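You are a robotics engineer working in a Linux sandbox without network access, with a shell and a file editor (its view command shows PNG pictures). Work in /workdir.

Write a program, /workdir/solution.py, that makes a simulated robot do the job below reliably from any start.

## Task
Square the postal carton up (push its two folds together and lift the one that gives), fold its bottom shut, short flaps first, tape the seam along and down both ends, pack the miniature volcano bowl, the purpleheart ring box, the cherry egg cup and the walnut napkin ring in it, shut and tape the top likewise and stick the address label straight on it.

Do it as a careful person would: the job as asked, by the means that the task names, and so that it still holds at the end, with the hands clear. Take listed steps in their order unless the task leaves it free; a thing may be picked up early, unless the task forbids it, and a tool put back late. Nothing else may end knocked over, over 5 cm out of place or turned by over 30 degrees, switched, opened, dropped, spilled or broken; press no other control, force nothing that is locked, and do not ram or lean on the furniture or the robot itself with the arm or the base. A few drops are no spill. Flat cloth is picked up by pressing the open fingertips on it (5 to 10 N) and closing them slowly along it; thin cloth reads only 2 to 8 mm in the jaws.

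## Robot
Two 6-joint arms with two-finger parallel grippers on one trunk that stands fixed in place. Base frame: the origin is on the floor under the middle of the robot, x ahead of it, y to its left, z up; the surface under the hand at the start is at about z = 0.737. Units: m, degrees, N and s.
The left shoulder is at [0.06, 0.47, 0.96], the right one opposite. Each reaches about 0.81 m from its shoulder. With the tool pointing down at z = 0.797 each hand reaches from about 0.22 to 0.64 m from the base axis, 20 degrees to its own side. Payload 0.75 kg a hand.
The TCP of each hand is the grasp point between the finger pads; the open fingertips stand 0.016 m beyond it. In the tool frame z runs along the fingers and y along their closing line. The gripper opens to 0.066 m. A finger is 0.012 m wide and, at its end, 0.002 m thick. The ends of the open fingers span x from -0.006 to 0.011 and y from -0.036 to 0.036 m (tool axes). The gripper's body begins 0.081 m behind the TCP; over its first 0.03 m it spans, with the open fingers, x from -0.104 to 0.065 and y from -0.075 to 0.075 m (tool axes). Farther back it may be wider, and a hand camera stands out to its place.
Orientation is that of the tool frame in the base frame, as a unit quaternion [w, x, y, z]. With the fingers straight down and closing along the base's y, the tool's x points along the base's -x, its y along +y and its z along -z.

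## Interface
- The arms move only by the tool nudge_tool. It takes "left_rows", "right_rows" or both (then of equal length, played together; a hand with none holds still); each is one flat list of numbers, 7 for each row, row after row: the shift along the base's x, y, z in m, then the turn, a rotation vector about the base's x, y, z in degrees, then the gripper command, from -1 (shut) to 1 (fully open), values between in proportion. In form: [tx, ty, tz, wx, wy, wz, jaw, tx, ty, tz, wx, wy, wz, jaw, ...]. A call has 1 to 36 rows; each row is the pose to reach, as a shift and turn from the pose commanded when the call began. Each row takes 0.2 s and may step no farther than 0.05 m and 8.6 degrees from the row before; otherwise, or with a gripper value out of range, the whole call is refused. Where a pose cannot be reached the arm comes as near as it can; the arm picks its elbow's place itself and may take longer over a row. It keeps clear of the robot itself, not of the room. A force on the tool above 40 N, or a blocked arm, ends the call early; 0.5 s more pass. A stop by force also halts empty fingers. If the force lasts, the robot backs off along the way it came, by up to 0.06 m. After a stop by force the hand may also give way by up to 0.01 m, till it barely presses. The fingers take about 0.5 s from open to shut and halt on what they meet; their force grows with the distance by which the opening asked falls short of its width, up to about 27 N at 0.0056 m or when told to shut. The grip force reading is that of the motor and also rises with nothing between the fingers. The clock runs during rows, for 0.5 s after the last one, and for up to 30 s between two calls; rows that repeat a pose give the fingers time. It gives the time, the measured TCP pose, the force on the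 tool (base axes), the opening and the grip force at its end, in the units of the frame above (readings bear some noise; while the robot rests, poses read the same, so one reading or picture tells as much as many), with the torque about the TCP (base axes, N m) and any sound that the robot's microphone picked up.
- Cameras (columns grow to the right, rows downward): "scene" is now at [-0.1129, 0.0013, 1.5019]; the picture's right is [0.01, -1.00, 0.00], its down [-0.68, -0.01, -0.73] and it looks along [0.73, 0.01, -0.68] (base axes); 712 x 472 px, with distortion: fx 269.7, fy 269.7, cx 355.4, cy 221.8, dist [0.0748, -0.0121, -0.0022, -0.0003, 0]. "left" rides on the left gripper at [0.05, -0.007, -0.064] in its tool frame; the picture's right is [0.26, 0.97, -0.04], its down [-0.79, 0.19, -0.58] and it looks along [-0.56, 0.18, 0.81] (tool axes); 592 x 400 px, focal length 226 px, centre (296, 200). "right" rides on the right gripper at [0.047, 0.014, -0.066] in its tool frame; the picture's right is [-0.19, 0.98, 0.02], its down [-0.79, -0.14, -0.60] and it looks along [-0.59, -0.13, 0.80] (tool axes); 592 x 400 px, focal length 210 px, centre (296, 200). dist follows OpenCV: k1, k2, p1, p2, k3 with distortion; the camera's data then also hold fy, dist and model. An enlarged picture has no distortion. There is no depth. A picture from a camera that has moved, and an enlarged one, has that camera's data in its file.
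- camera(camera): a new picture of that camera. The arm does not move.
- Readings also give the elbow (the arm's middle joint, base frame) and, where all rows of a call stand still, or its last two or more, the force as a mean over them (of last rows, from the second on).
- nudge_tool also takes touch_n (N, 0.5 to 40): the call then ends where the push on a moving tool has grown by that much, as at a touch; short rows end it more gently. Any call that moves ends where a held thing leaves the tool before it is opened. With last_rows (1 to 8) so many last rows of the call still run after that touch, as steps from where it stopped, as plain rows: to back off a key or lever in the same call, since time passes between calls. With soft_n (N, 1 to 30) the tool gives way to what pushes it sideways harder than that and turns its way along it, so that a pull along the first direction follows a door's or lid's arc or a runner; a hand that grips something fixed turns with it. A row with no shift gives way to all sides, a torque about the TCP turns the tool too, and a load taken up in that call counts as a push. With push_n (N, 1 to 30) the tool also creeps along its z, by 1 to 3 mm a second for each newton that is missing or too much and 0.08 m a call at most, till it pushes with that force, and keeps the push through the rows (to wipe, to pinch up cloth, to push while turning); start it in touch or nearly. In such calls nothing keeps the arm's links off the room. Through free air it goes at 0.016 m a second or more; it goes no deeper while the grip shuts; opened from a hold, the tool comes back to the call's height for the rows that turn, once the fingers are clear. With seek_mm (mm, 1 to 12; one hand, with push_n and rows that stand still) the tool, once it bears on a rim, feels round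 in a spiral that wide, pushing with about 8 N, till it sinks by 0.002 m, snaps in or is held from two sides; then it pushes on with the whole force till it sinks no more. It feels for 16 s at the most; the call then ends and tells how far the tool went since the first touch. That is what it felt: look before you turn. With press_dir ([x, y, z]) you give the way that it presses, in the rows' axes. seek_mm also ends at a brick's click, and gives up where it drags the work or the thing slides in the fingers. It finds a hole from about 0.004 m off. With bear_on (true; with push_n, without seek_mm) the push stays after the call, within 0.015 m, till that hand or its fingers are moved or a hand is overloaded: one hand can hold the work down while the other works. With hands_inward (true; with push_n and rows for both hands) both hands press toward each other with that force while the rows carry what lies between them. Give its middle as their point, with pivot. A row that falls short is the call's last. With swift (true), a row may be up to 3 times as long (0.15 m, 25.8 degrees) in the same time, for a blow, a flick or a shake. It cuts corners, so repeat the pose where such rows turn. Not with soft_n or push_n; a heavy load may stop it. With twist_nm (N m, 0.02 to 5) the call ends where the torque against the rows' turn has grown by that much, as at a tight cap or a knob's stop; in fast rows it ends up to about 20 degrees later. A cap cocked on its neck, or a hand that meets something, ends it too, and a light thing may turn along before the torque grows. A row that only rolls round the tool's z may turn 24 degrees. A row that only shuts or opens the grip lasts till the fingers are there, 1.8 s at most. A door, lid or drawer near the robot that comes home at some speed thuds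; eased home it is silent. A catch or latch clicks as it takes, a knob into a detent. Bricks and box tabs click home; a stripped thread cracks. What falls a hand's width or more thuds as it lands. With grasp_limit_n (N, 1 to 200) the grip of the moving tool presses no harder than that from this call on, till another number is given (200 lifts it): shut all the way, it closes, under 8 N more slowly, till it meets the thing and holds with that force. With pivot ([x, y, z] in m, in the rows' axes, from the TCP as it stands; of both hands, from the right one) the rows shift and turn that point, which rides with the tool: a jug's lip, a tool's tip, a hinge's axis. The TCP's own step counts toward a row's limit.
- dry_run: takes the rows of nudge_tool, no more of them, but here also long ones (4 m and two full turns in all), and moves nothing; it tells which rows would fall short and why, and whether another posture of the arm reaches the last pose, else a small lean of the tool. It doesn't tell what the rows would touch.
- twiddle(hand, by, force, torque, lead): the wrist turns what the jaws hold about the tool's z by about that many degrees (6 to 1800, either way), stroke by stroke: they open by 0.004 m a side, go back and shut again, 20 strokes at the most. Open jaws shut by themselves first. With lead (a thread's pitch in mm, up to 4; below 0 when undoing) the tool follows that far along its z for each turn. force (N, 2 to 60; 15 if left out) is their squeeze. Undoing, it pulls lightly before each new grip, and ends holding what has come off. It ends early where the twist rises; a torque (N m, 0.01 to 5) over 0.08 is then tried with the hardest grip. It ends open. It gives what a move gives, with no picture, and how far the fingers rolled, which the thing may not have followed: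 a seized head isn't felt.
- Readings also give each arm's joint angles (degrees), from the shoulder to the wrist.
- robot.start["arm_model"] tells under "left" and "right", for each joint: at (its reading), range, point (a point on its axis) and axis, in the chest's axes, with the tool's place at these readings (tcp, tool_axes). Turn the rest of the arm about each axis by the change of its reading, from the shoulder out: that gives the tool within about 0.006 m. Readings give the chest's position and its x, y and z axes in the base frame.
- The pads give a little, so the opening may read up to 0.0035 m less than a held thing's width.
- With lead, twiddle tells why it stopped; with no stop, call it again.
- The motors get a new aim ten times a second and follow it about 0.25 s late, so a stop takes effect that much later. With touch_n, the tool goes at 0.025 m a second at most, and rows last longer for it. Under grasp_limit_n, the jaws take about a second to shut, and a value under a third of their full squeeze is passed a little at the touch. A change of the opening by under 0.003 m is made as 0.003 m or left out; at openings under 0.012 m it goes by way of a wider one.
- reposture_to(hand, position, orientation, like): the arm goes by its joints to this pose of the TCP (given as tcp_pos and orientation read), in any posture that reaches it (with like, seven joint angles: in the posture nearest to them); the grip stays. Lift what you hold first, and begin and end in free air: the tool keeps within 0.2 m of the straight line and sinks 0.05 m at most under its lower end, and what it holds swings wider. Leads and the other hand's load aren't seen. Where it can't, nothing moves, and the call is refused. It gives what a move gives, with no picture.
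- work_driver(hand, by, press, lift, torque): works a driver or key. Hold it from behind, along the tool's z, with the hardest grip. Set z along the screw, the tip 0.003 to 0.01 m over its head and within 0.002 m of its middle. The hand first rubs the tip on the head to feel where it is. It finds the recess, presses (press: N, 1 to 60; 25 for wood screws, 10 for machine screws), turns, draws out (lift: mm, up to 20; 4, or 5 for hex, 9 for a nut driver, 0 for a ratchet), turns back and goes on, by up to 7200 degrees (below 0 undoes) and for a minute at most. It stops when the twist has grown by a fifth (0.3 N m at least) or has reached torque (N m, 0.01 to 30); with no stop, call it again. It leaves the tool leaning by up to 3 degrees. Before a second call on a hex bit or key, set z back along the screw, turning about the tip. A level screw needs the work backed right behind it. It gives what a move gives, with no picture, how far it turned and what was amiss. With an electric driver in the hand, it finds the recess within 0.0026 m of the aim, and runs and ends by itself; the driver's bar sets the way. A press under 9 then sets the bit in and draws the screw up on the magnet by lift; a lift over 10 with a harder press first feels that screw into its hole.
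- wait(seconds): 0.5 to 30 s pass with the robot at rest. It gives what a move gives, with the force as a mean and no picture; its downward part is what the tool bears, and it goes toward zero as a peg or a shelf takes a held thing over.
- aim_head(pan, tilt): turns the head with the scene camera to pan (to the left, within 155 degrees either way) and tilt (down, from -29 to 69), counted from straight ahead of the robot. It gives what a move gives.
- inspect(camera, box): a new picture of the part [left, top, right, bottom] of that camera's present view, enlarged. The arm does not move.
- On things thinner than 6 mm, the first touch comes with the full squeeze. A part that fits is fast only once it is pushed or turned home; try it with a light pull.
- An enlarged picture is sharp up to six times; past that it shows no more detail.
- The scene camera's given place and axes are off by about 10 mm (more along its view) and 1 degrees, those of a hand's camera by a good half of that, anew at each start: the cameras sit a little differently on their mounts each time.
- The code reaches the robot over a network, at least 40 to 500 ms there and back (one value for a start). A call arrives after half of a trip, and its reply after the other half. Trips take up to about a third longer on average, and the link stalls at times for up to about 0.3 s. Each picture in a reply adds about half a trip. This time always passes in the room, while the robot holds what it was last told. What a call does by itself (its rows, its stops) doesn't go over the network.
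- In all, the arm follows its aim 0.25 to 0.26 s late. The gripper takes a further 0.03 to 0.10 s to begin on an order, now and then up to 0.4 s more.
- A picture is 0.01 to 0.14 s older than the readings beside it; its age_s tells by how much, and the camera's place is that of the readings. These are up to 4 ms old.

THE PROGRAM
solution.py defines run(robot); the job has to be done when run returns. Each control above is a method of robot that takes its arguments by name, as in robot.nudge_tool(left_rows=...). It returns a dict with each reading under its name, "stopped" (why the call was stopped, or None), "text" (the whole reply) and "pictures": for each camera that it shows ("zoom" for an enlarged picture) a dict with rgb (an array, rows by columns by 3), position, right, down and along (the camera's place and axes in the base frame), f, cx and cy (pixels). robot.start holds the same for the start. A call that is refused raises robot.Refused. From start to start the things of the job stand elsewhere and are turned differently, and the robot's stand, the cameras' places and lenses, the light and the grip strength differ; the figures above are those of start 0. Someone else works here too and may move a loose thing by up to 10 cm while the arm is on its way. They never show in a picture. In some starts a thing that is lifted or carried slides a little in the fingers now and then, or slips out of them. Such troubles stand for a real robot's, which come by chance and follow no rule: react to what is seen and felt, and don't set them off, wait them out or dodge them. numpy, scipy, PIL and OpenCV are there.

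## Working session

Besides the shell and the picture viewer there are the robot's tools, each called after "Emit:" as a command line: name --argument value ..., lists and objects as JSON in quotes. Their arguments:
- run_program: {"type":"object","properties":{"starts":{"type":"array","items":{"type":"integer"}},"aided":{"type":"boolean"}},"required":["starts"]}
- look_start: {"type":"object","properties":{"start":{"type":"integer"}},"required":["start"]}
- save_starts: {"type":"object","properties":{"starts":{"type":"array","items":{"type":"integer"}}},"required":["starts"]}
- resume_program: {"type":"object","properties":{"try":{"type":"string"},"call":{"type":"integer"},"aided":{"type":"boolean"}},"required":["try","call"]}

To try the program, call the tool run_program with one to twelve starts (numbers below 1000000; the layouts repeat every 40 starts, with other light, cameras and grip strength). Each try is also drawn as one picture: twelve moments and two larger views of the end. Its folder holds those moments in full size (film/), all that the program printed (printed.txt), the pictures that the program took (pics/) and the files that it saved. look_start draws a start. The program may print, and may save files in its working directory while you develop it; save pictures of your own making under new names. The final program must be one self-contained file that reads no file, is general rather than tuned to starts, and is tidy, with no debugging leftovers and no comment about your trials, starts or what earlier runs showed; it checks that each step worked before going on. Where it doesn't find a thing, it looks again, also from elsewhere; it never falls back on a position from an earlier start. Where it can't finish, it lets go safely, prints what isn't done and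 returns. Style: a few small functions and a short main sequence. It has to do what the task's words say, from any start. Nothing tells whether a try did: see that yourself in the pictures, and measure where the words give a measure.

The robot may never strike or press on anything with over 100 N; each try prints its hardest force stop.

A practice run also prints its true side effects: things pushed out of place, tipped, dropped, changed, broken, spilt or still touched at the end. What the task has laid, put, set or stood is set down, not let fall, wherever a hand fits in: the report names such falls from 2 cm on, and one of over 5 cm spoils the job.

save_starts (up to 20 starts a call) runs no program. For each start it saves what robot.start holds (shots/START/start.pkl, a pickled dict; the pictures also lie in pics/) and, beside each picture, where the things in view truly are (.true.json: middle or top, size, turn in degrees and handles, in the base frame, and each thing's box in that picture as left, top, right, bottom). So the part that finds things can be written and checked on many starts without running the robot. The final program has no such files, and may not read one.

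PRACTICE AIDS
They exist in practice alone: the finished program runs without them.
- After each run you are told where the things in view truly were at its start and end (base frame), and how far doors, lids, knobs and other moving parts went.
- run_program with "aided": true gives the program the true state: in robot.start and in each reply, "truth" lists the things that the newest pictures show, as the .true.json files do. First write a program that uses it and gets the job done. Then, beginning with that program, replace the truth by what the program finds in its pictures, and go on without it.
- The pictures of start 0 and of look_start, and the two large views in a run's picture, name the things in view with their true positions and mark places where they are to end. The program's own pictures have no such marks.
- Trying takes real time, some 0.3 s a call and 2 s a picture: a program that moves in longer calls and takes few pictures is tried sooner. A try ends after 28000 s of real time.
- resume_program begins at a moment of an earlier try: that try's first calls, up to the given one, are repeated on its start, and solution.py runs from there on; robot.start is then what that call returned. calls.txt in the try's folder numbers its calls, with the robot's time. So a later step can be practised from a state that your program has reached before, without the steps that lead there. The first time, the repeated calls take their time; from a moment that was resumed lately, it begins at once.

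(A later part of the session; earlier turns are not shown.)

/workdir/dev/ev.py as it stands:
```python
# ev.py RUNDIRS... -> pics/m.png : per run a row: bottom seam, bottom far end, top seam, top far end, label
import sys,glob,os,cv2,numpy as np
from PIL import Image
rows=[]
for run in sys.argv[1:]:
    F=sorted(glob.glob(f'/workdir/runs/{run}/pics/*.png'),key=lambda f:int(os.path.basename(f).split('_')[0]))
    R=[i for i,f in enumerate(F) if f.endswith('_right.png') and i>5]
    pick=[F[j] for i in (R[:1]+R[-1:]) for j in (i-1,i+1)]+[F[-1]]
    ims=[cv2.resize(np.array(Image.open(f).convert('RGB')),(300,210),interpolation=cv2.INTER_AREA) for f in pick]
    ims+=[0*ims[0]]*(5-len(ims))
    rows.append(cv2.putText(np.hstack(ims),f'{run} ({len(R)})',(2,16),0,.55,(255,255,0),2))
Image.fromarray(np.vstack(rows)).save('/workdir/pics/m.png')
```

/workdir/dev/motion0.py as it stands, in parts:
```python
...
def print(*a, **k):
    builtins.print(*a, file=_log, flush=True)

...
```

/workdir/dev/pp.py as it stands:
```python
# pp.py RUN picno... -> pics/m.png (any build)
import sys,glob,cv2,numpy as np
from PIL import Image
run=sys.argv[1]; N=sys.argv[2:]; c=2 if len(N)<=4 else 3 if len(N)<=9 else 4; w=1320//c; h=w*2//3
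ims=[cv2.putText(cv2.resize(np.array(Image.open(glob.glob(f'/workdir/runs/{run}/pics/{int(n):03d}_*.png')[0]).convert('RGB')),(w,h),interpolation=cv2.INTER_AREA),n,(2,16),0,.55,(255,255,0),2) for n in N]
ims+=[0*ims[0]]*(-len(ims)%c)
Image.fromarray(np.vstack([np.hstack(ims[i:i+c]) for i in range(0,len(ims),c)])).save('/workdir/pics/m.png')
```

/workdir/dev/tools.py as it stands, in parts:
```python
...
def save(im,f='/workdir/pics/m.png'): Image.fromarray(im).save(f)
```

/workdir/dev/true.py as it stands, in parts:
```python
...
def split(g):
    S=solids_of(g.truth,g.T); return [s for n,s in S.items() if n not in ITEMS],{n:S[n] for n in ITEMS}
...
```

View /workdir/pics/m.png

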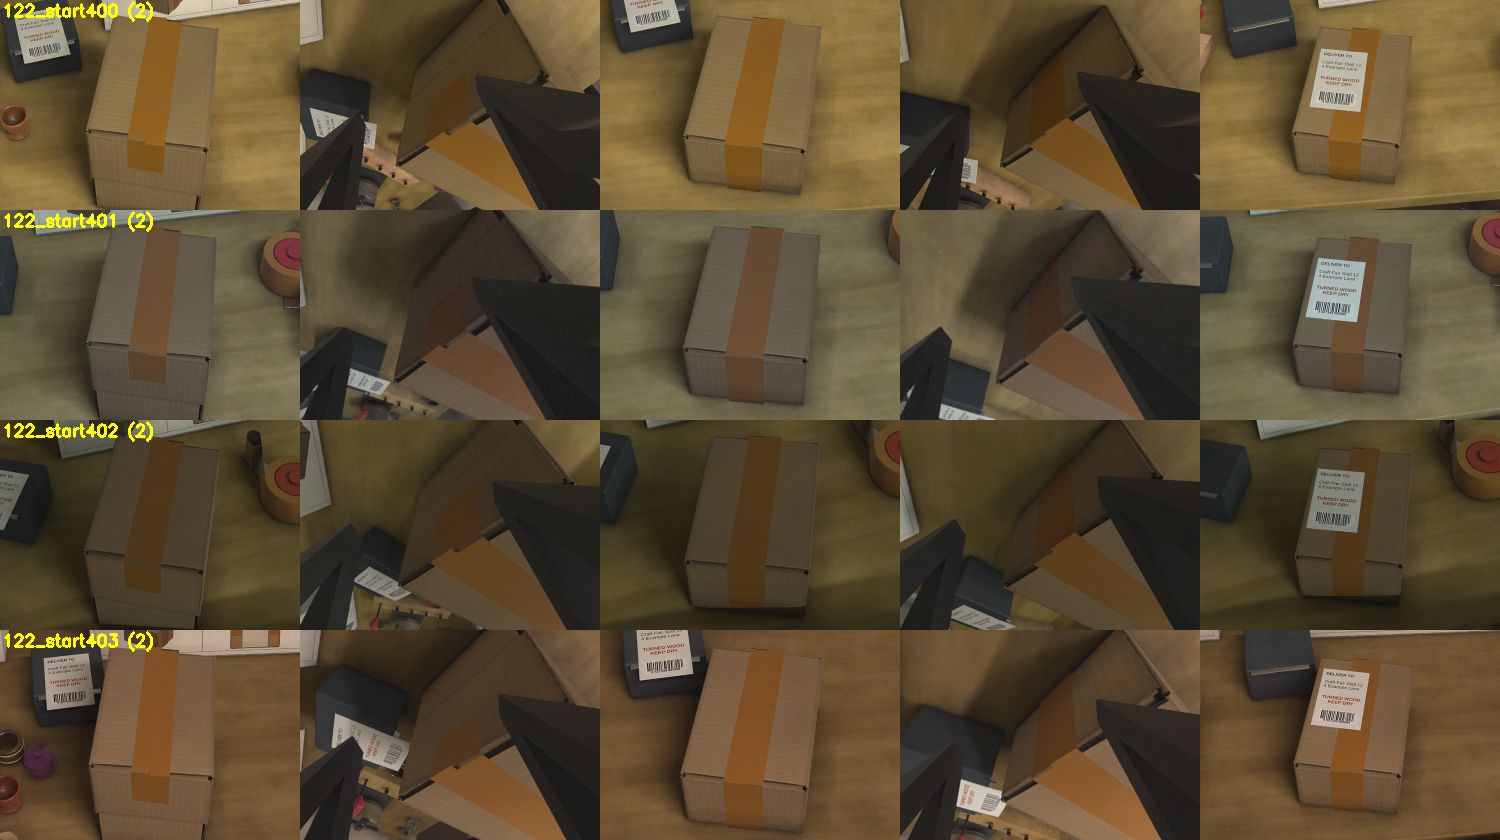

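```bash
cd /workdir/dev; OMP_NUM_THREADS=1 python3 ev.py 122_start404 122_start405 122_start406 122_start407; cp ../pics/m.png ../pics/m1.png;  OMP_NUM_THREADS=1 python3 ev.py 122_start408 122_start409 122_start410 122_start411; cp ../pics/m.png ../pics/m2.png
```

```text
(no output)
```

View /workdir/pics/m1.png

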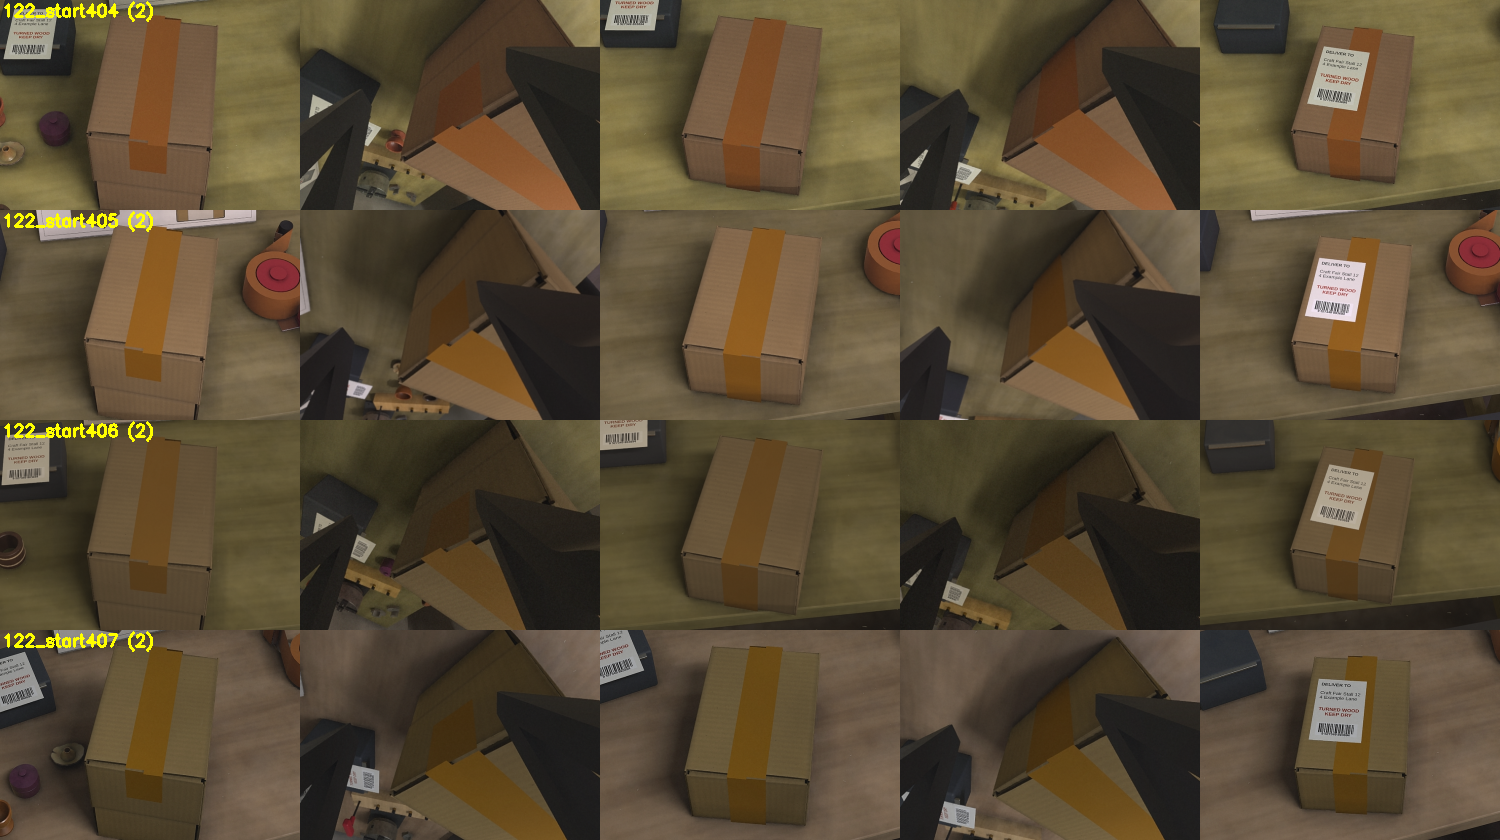

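View /workdir/pics/m2.png

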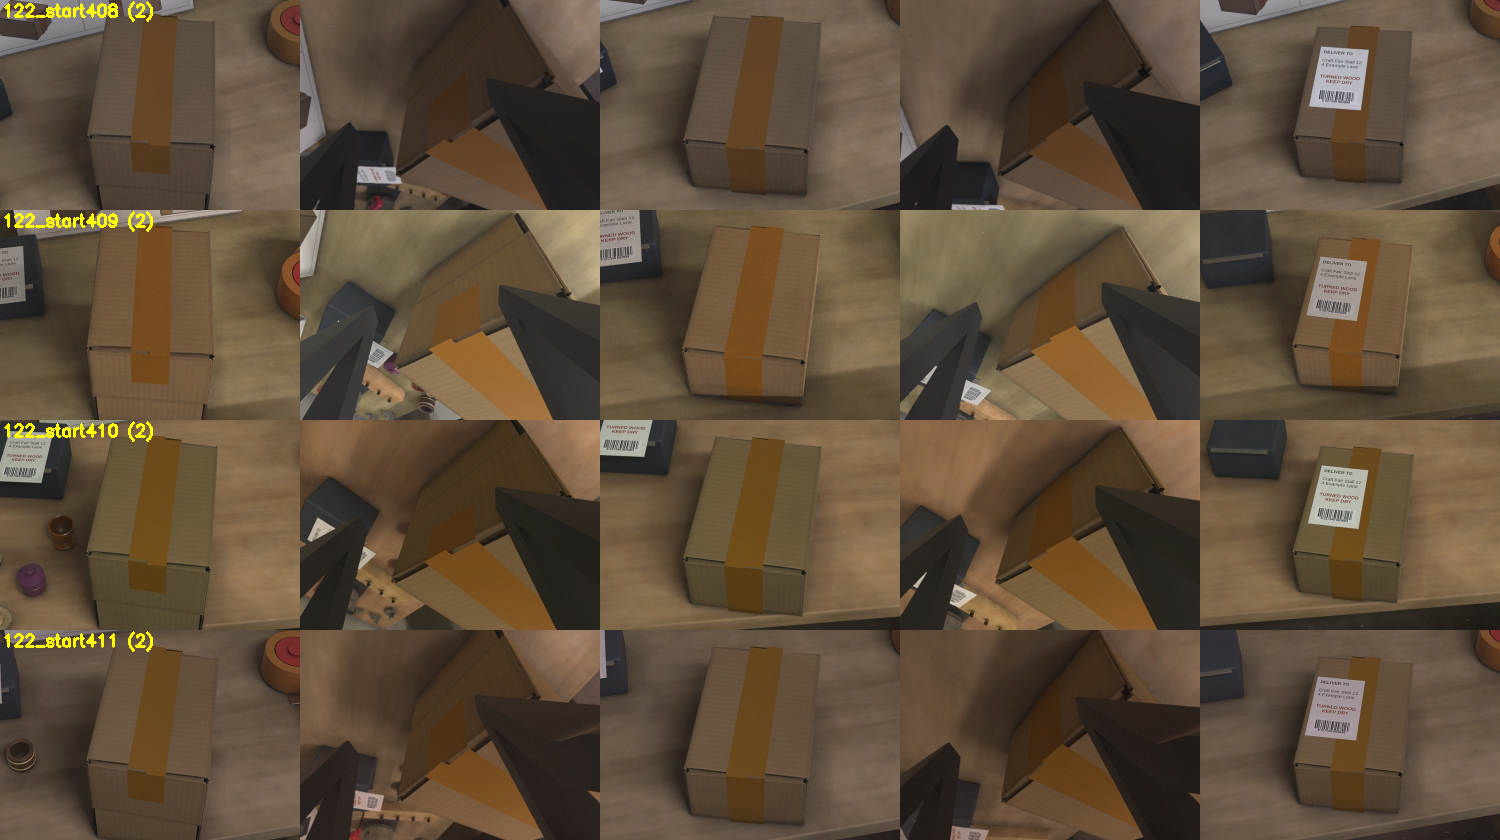

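```bash
cd /workdir/dev; python3 - <<'E'
from PIL import Image
import glob,os
ims=[]
for r in ('122_start402','122_start409'):
    F=sorted(glob.glob(f'/workdir/runs/{r}/pics/*.png'),key=lambda f:int(os.path.basename(f).split('_')[0]))
    im=Image.open(F[-1]).convert('RGB'); print(im.size); ims.append(im)
W=sum(i.width for i in ims);H=max(i.height for i in ims)
o=Image.new('RGB',(W,H));x=0
for i in ims:o.paste(i,(x,0));x+=i.width
o.save('/workdir/pics/m1.png')
E
ls ../runs/122_start404/pics | awk -F_ '{printf "%s%s ", $1, substr($2,1,1)}' | fold -w 200; head -3 ../runs/122_start404/calls.txt
```

```text
(712, 475)
(712, 475)
000l 000l 000r 000r 000s 000s 002s 002s 004z 004z 005z 005z 006z 006z 007z 007z 008z 008z 011z 011z 013z 013z 017z 017z 019z 019z 023z 023z 027z 027z 030z 030z 032z 032z 036z 036z 042z 042z 047z 047z 
050z 050z 052z 052z 056z 056z 059z 059z 061z 061z 062z 062z 063z 063z 064z 064z 066z 066z 068z 068z 071z 071z 073z 073z 076z 076z 078z 078z 080z 080z 083z 083z 085z 085z 087z 087z 091z 091z 093z 093z 
096z 096z 099z 099z 102z 102z 106z 106z 108z 108z 109z 109z 111z 111z 127z 127z 129z 129z 130z 130z 131z 131z 132z 132z 133z 133z 134z 134z 135z 135z 136z 136z 137z 137z 138z 138z 139z 139z 140z 140z 
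141z 141z 142z 142z 143z 143z 145z 145z 146z 146z 147z 147z 148z 148z 149z 149z 150z 150z 151z 151z 152z 152z 153z 153z 154z 154z 155z 155z 160z 160z 172z 172z 175z 175z 212z 212z 215z 215z 217z 217z 
218z 218z 228z 228z 238z 238z 247z 247z 248z 248z 251z 251z 259z 259z 263z 263z 267z 267z 269z 269z 271z 271z 274z 274z 276z 276z 278z 278z 282z 282z 285z 285z 287z 287z 290z 290z 292z 292z 297z 297z 
299z 299z 302z 302z 304z 304z 306z 306z 308z 308z 310z 310z 316z 316z 318z 318z 321z 321z 323z 323z 325z 325z 332z 332z 341z 341z 342z 342z 344z 344z 346r 346r 347z 347z 350z 350z 357z 357z 359z 359z 
365z 365z 373z 373z 374z 374z 375z 375z 376z 376z 377z 377z 380z 380z 382z 382z 383z 383z 396z 396z 397z 397z 398z 398z 399z 399z 400z 400z 403z 403z 414z 414z 415z 415z 416z 416z 417z 417z 418z 418z 
421z 421z 423z 423z 424z 424z 436z 436z 437z 437z 438z 438z 439z 439z 442z 442z 453z 453z 454z 454z 455z 455z 456z 456z 459z 459z 461z 461z 462z 462z 474z 474z 475z 475z 476z 476z 480z 480z 491z 491z 
492z 492z 493z 493z 496z 496z 499z 499z 500z 500z 512z 512z 521z 521z 529z 529z 530z 530z 534z 534z 541z 541z 545z 545z 548z 548z 550z 550z 553z 553z 555z 555z 557z 557z 561z 561z 564z 564z 567z 567z 
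569z 569z 571z 571z 573z 573z 578z 578z 581z 581z 583z 583z 585z 585z 587z 587z 589z 589z 594z 594z 597z 597z 600z 600z 602z 602z 605z 605z 607z 607z 609z 609z 616z 616z 625z 625z 626z 626z 627z 627z 
629r 629r 630z 630z 632z 632z 633z 633z 636z 636z 640z 640z 641z 641z 649z 649z 660z 660z 661z 661z 662z 662z 681z 681z 682z 682z 683z 683z 1 1.3 s aim_head
2 1.4 s camera
3 4.0 s nudge_tool
```

View /workdir/pics/m1.png

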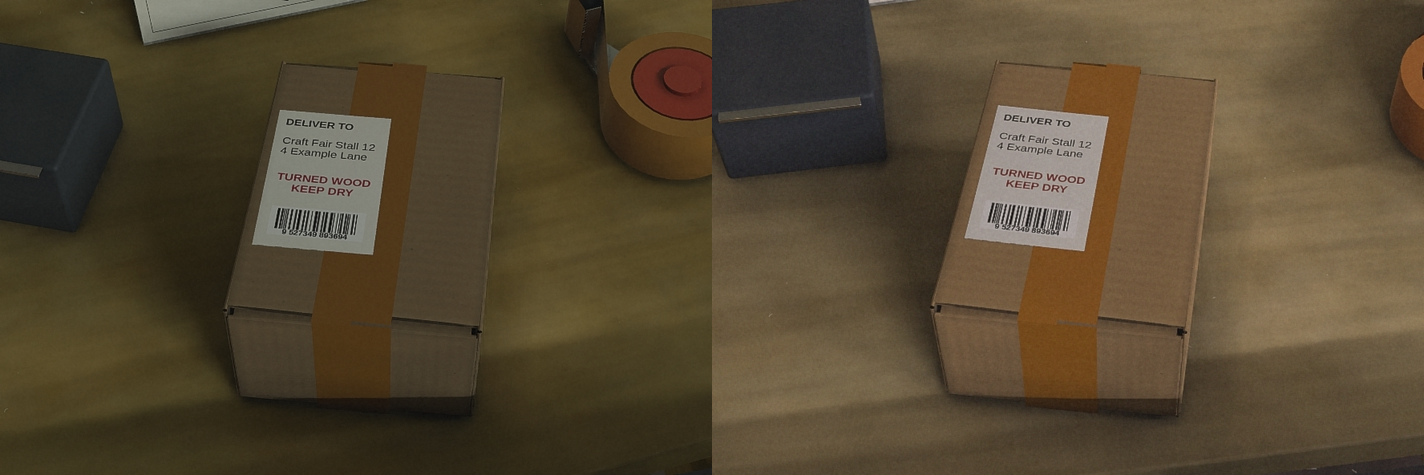

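View /workdir/runs/122_start409/film.png

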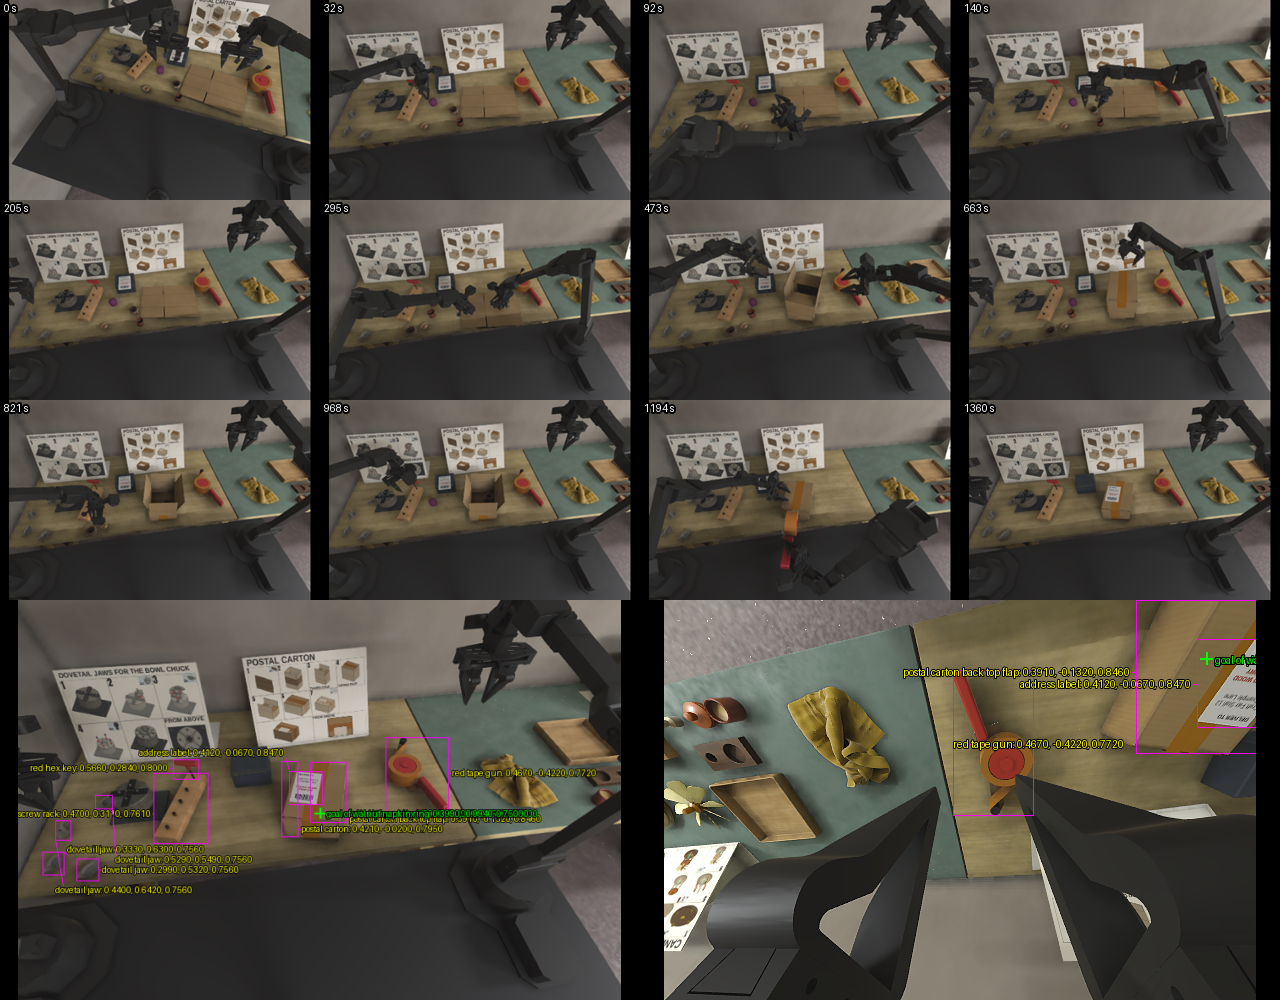

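```bash
cd /workdir/dev; python3 pp.py 122_start404 382 423 461 496 499 500 512 521 529
```

```text
(no output)
```

View /workdir/pics/m.png

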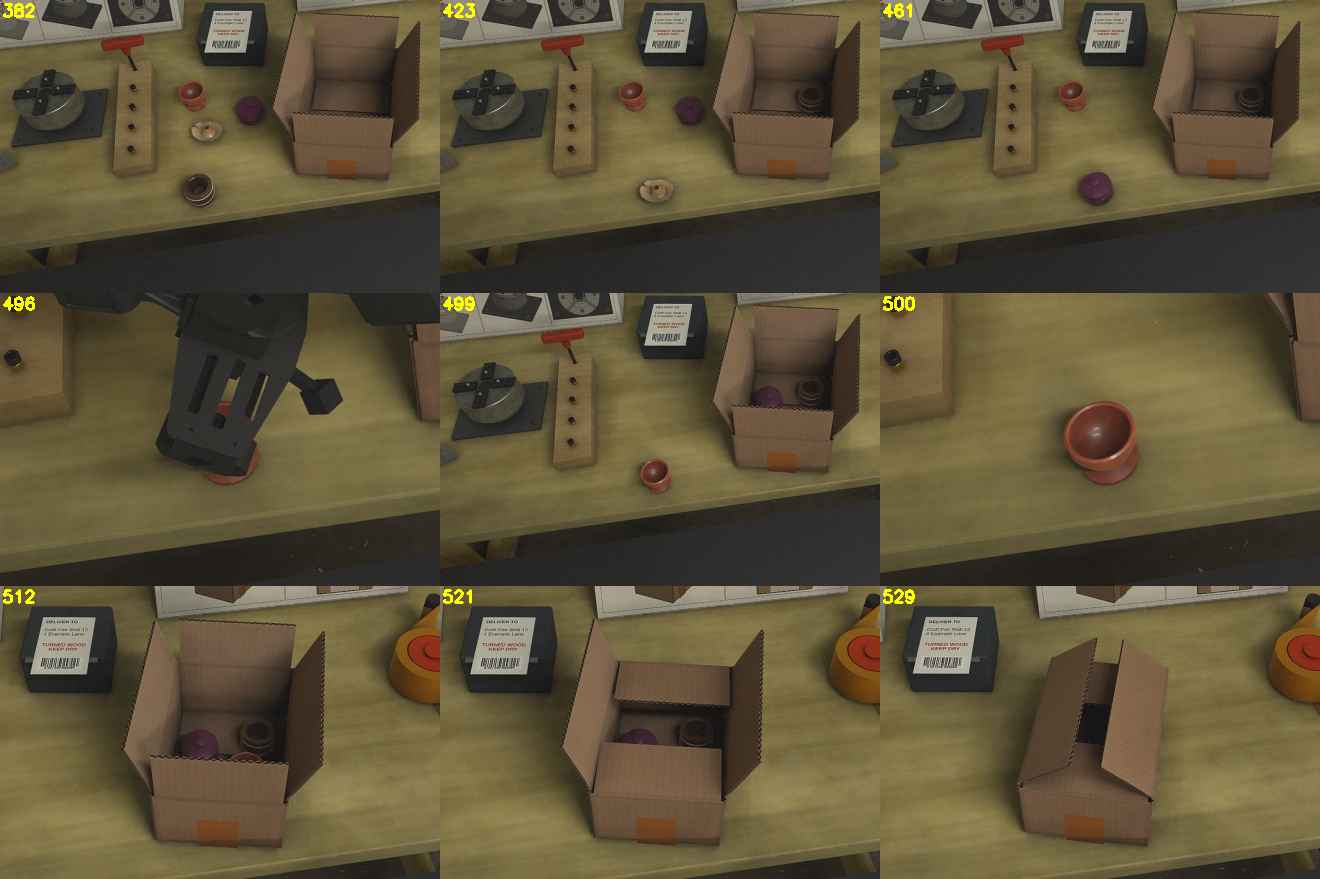

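```bash
cd /workdir; df -h . | tail -1; du -sh runs; cp solution.py dev/solution_122.py
```

```text
/dev/vda        252G  6.1G   76G   8% /
4.4G	runs
```

Emit:
run_program --starts '[412,413,414,415,416,417,418,419,420,421,422,423]'

```text
start 412: the program ran to its end; ended at 1517 s after 665 calls; force stops 0; side effects: none; picture: runs/123_start412/film.png
truly, at the start (base frame, m): postal carton middle [0.374, -0.116, 0.747], turned -87.0 degrees; miniature volcano bowl middle [0.457, 0.039, 0.755], turned -64.0 degrees; postal carton inside top [0.33, -0.118, 0.824], turned -87.0 degrees; purpleheart ring box middle [0.35, 0.042, 0.767], turned -95.0 degrees; cherry egg cup middle [0.45, 0.133, 0.766], turned 178.0 degrees; walnut napkin ring middle [0.377, 0.142, 0.761], turned 151.0 degrees; address label middle [0.548, 0.124, 0.82], turned -87.0 degrees; postal carton left wall middle [0.373, -0.086, 0.753], turned to 2.0 degrees (shut 90.0, open 0.0); postal carton left bottom flap middle [0.288, -0.09, 0.753], turned to 0.0 degrees (shut 90.0, open 0.0); postal carton front bottom flap middle [0.285, -0.12, 0.747], turned to 0.0 degrees (shut 90.0, open 0.0); postal carton left top flap middle [0.457, -0.081, 0.753], turned to 0.0 degrees (shut 90.0, open 0.0); postal carton back wall middle [0.382, -0.265, 0.756], turned to 178.0 degrees (shut 90.0, open 0.0); postal carton front top flap middle [0.463, -0.111, 0.747], turned to 0.0 degrees (shut 90.0, open 0.0); postal carton back bottom flap middle [0.293, -0.27, 0.756], turned to 0.0 degrees (shut 90.0, open 0.0); postal carton back top flap middle [0.47, -0.261, 0.756], turned to 0.0 degrees (shut 90.0, open 0.0); jaw screw middle [0.362, 0.277, 0.779], turned 177.0 degrees
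truly, at the end (base frame, m): postal carton middle [0.436, -0.059, 0.798], turned -15.0 degrees; miniature volcano bowl middle [0.391, -0.098, 0.762], turned -65.0 degrees; postal carton inside top [0.417, -0.133, 0.753], turned -15.0 degrees; purpleheart ring box middle [0.45, -0.104, 0.773], turned -123.0 degrees; cherry egg cup middle [0.401, -0.158, 0.769], turned -23.0 degrees; walnut napkin ring middle [0.462, -0.18, 0.768], turned 9.0 degrees; address label middle [0.429, -0.106, 0.85], turned -104.0 degrees; dovetail jaw middle [0.351, 0.495, 0.759], turned 51.0 degrees; dovetail jaw middle [0.365, 0.572, 0.759], turned 75.0 degrees; jaw screw middle [0.362, 0.277, 0.779], turned 177.0 degrees; jaw screw middle [0.408, 0.275, 0.779], turned 177.0 degrees; dovetail jaw middle [0.496, 0.53, 0.759], turned 75.0 degrees; screw rack middle [0.454, 0.272, 0.764], turned -93.0 degrees; red tape gun middle [0.498, -0.477, 0.774], turned 38.0 degrees; red hex key middle [0.554, 0.267, 0.802], turned -93.0 degrees; postal carton back top flap middle [0.411, -0.172, 0.848], turned to 90.2 degrees (shut 90.0, open 0.0)
truly, parts that move: postal carton left wall turns from 90 (shut) to 0 (open) degrees: 2 at the start, 2 to 135 on the way, 88.5 at the end; postal carton left bottom flap turns from 90 (shut) to 0 (open) degrees: 0 at the start, 0 to 154.5 on the way, 89.7 at the end; postal carton front bottom flap turns from 90 (shut) to 0 (open) degrees: 0 at the start, 0 to 90.5 on the way, 90 at the end; postal carton left top flap turns from 90 (shut) to 0 (open) degrees: 0 at the start, 0 to 156.3 on the way, 91.6 at the end; postal carton back wall turns from 90 (shut) to 0 (open) degrees: 178 at the start, 45 to 178 on the way, 91.5 at the end; postal carton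 front top flap turns from 90 (shut) to 0 (open) degrees: 0 at the start, -40.5 to 90.4 on the way, 90.4 at the end; postal carton back bottom flap turns from 90 (shut) to 0 (open) degrees: 0 at the start, -11.1 to 90.6 on the way, 90 at the end; postal carton back top flap turns from 90 (shut) to 0 (open) degrees: 0 at the start, -47.3 to 90.4 on the way, 90.2 at the end
The carton is packed, taped and labelled.

start 413: the program ran to its end; ended at 1486 s after 713 calls; force stops 0; side effects: none; picture: runs/123_start413/film.png
truly, at the start (base frame, m): postal carton middle [0.37, -0.13, 0.74], turned -94.0 degrees; miniature volcano bowl middle [0.264, 0.101, 0.748], turned -169.0 degrees; postal carton inside top [0.325, -0.127, 0.816], turned -94.0 degrees; purpleheart ring box middle [0.643, -0.097, 0.757], turned 65.0 degrees; cherry egg cup middle [0.391, 0.122, 0.759], turned 98.0 degrees; walnut napkin ring middle [0.344, 0.066, 0.754], turned 83.0 degrees; address label middle [0.522, 0.084, 0.813], turned -81.0 degrees; jaw screw middle [0.366, 0.217, 0.772], turned -169.0 degrees; jaw screw middle [0.411, 0.225, 0.772], turned -169.0 degrees; postal carton back wall middle [0.36, -0.279, 0.749], turned to 178.0 degrees (shut 90.0, open 0.0); postal carton back bottom flap middle [0.271, -0.273, 0.749], turned to 0.0 degrees (shut 90.0, open 0.0); label feeder middle [0.548, 0.088, 0.775], turned -81.0 degrees; postal carton back top flap middle [0.449, -0.285, 0.749], turned to 0.0 degrees (shut 90.0, open 0.0); screw rack middle [0.457, 0.234, 0.756], turned -79.0 degrees; red hex key middle [0.555, 0.252, 0.795], turned -79.0 degrees; postal carton left wall middle [0.372, -0.099, 0.746], turned to 2.0 degrees (shut 90.0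, open 0.0)
truly, at the end (base frame, m): postal carton middle [0.44, -0.041, 0.79], turned -19.0 degrees; miniature volcano bowl middle [0.391, -0.075, 0.755], turned -75.0 degrees; postal carton inside top [0.415, -0.114, 0.746], turned -19.0 degrees; cherry egg cup middle [0.397, -0.134, 0.762], turned -133.0 degrees; walnut napkin ring middle [0.453, -0.164, 0.761], turned 40.0 degrees; address label middle [0.426, -0.089, 0.843], turned -109.0 degrees; dovetail jaw middle [0.274, 0.473, 0.751], turned 9.0 degrees; dovetail jaw middle [0.302, 0.601, 0.751], turned 52.0 degrees; dovetail jaw middle [0.457, 0.549, 0.751], turned 81.0 degrees; jaw screw middle [0.366, 0.217, 0.772], turned -169.0 degrees; jaw screw middle [0.411, 0.225, 0.772], turned -169.0 degrees; red tape gun middle [0.489, -0.471, 0.767], turned -38.0 degrees; red hex key middle [0.555, 0.252, 0.795], turned -79.0 degrees; screw rack middle [0.457, 0.234, 0.756], turned -79.0 degrees; postal carton back top flap middle [0.404, -0.151, 0.841], turned to 90.2 degrees (shut 90.0, open 0.0); postal carton back wall middle [0.392, -0.187, 0.79], turned to 90.9 degrees (shut 90.0, open 0.0)
truly, parts that move: postal carton back wall turns from 90 (shut) to 0 (open) degrees: 178 at the start, 45 to 178 on the way, 90.9 at the end; postal carton back bottom flap turns from 90 (shut) to 0 (open) degrees: 0 at the start, -15.1 to 90.5 on the way, 90 at the end; postal carton back top flap turns from 90 (shut) to 0 (open) degrees: 0 at the start, -45 to 90.3 on the way, 90.2 at the end; postal carton left wall turns from 90 (shut) to 0 (open) degrees: 2 at the start, 2 to 135 on the way, 89.1 at the end; postal carton left bottom flap turns from 90 (shut) to 0 (open) degrees: 0 at the start, 0 to 149.2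 on the way, 89.7 at the end; postal carton front bottom flap turns from 90 (shut) to 0 (open) degrees: 0 at the start, -1.3 to 90.5 on the way, 90 at the end; postal carton left top flap turns from 90 (shut) to 0 (open) degrees: 0 at the start, 0 to 152.2 on the way, 90 at the end; postal carton front top flap turns from 90 (shut) to 0 (open) degrees: 0 at the start, -36.4 to 90.3 on the way, 90.3 at the end
The carton is packed, taped and labelled.

start 414: the program ran to its end; ended at 1556 s after 692 calls; force stops 0; side effects: none; picture: runs/123_start414/film.png
truly, at the start (base frame, m): postal carton middle [0.423, -0.08, 0.736], turned -85.0 degrees; miniature volcano bowl middle [0.333, 0.197, 0.744], turned -9.0 degrees; postal carton inside top [0.378, -0.083, 0.813], turned -85.0 degrees; purpleheart ring box middle [0.289, 0.101, 0.754], turned 87.0 degrees; cherry egg cup middle [0.36, 0.09, 0.755], turned -6.0 degrees; walnut napkin ring middle [0.437, 0.191, 0.75], turned -70.0 degrees; address label middle [0.605, 0.155, 0.809], turned -87.0 degrees; red hex key middle [0.534, 0.286, 0.791], turned -107.0 degrees; jaw screw middle [0.394, 0.329, 0.768], turned 163.0 degrees; jaw screw middle [0.35, 0.343, 0.768], turned 163.0 degrees; jaw screw middle [0.438, 0.315, 0.768], turned 163.0 degrees; postal carton left bottom flap middle [0.336, -0.057, 0.742], turned to 0.0 degrees (shut 90.0, open 0.0); postal carton front bottom flap middle [0.334, -0.087, 0.736], turned to 0.0 degrees (shut 90.0, open 0.0); jaw screw middle [0.482, 0.302, 0.768], turned 163.0 degrees; screw rack middle [0.438, 0.315, 0.753], turned -107.0 degrees; postal carton left wall middle [0.42, -0.05, 0.742], turned to 2.0 degrees (shut 90.0, open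 0.0)
truly, at the end (base frame, m): postal carton middle [0.43, -0.026, 0.786], turned -19.0 degrees; miniature volcano bowl middle [0.379, -0.054, 0.751], turned 108.0 degrees; postal carton inside top [0.405, -0.098, 0.742], turned -19.0 degrees; purpleheart ring box middle [0.438, -0.07, 0.76], turned 78.0 degrees; cherry egg cup middle [0.386, -0.12, 0.76], turned 138.0 degrees; walnut napkin ring middle [0.442, -0.15, 0.757], turned 155.0 degrees; address label middle [0.418, -0.073, 0.839], turned -109.0 degrees; jaw screw middle [0.35, 0.343, 0.768], turned 163.0 degrees; dovetail jaw middle [0.36, 0.461, 0.748], turned -6.0 degrees; jaw screw middle [0.394, 0.329, 0.768], turned 163.0 degrees; dovetail jaw middle [0.377, 0.606, 0.748], turned 66.0 degrees; dovetail jaw middle [0.435, 0.557, 0.748], turned 142.0 degrees; screw rack middle [0.438, 0.315, 0.753], turned -107.0 degrees; red hex key middle [0.534, 0.286, 0.791], turned -107.0 degrees; red tape gun middle [0.523, -0.438, 0.763], turned 17.0 degrees; dovetail jaw middle [0.558, 0.608, 0.748], turned 30.0 degrees
truly, parts that move: postal carton left bottom flap turns from 90 (shut) to 0 (open) degrees: 0 at the start, 0 to 154.7 on the way, 89.7 at the end; postal carton front bottom flap turns from 90 (shut) to 0 (open) degrees: 0 at the start, -0.5 to 90.5 on the way, 90 at the end; postal carton left wall turns from 90 (shut) to 0 (open) degrees: 2 at the start, 2 to 135 on the way, 88.4 at the end; postal carton left top flap turns from 90 (shut) to 0 (open) degrees: 0 at the start, 0 to 150.6 on the way, 90 at the end; postal carton front top flap turns from 90 (shut) to 0 (open) degrees: 0 at the start, -35.5 to 90.3 on the way, 90.3 at the end; postal carton back wall turns from 90 (shut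) to 0 (open) degrees: 178 at the start, 45 to 178 on the way, 91.6 at the end; postal carton back top flap turns from 90 (shut) to 0 (open) degrees: 0 at the start, -45.7 to 90.3 on the way, 90.1 at the end; postal carton back bottom flap turns from 90 (shut) to 0 (open) degrees: 0 at the start, -9.2 to 90.5 on the way, 90 at the end
The carton is packed, taped and labelled.

start 415: the program ran to its end; ended at 1691 s after 781 calls; force stops 0; side effects: none; picture: runs/123_start415/film.png
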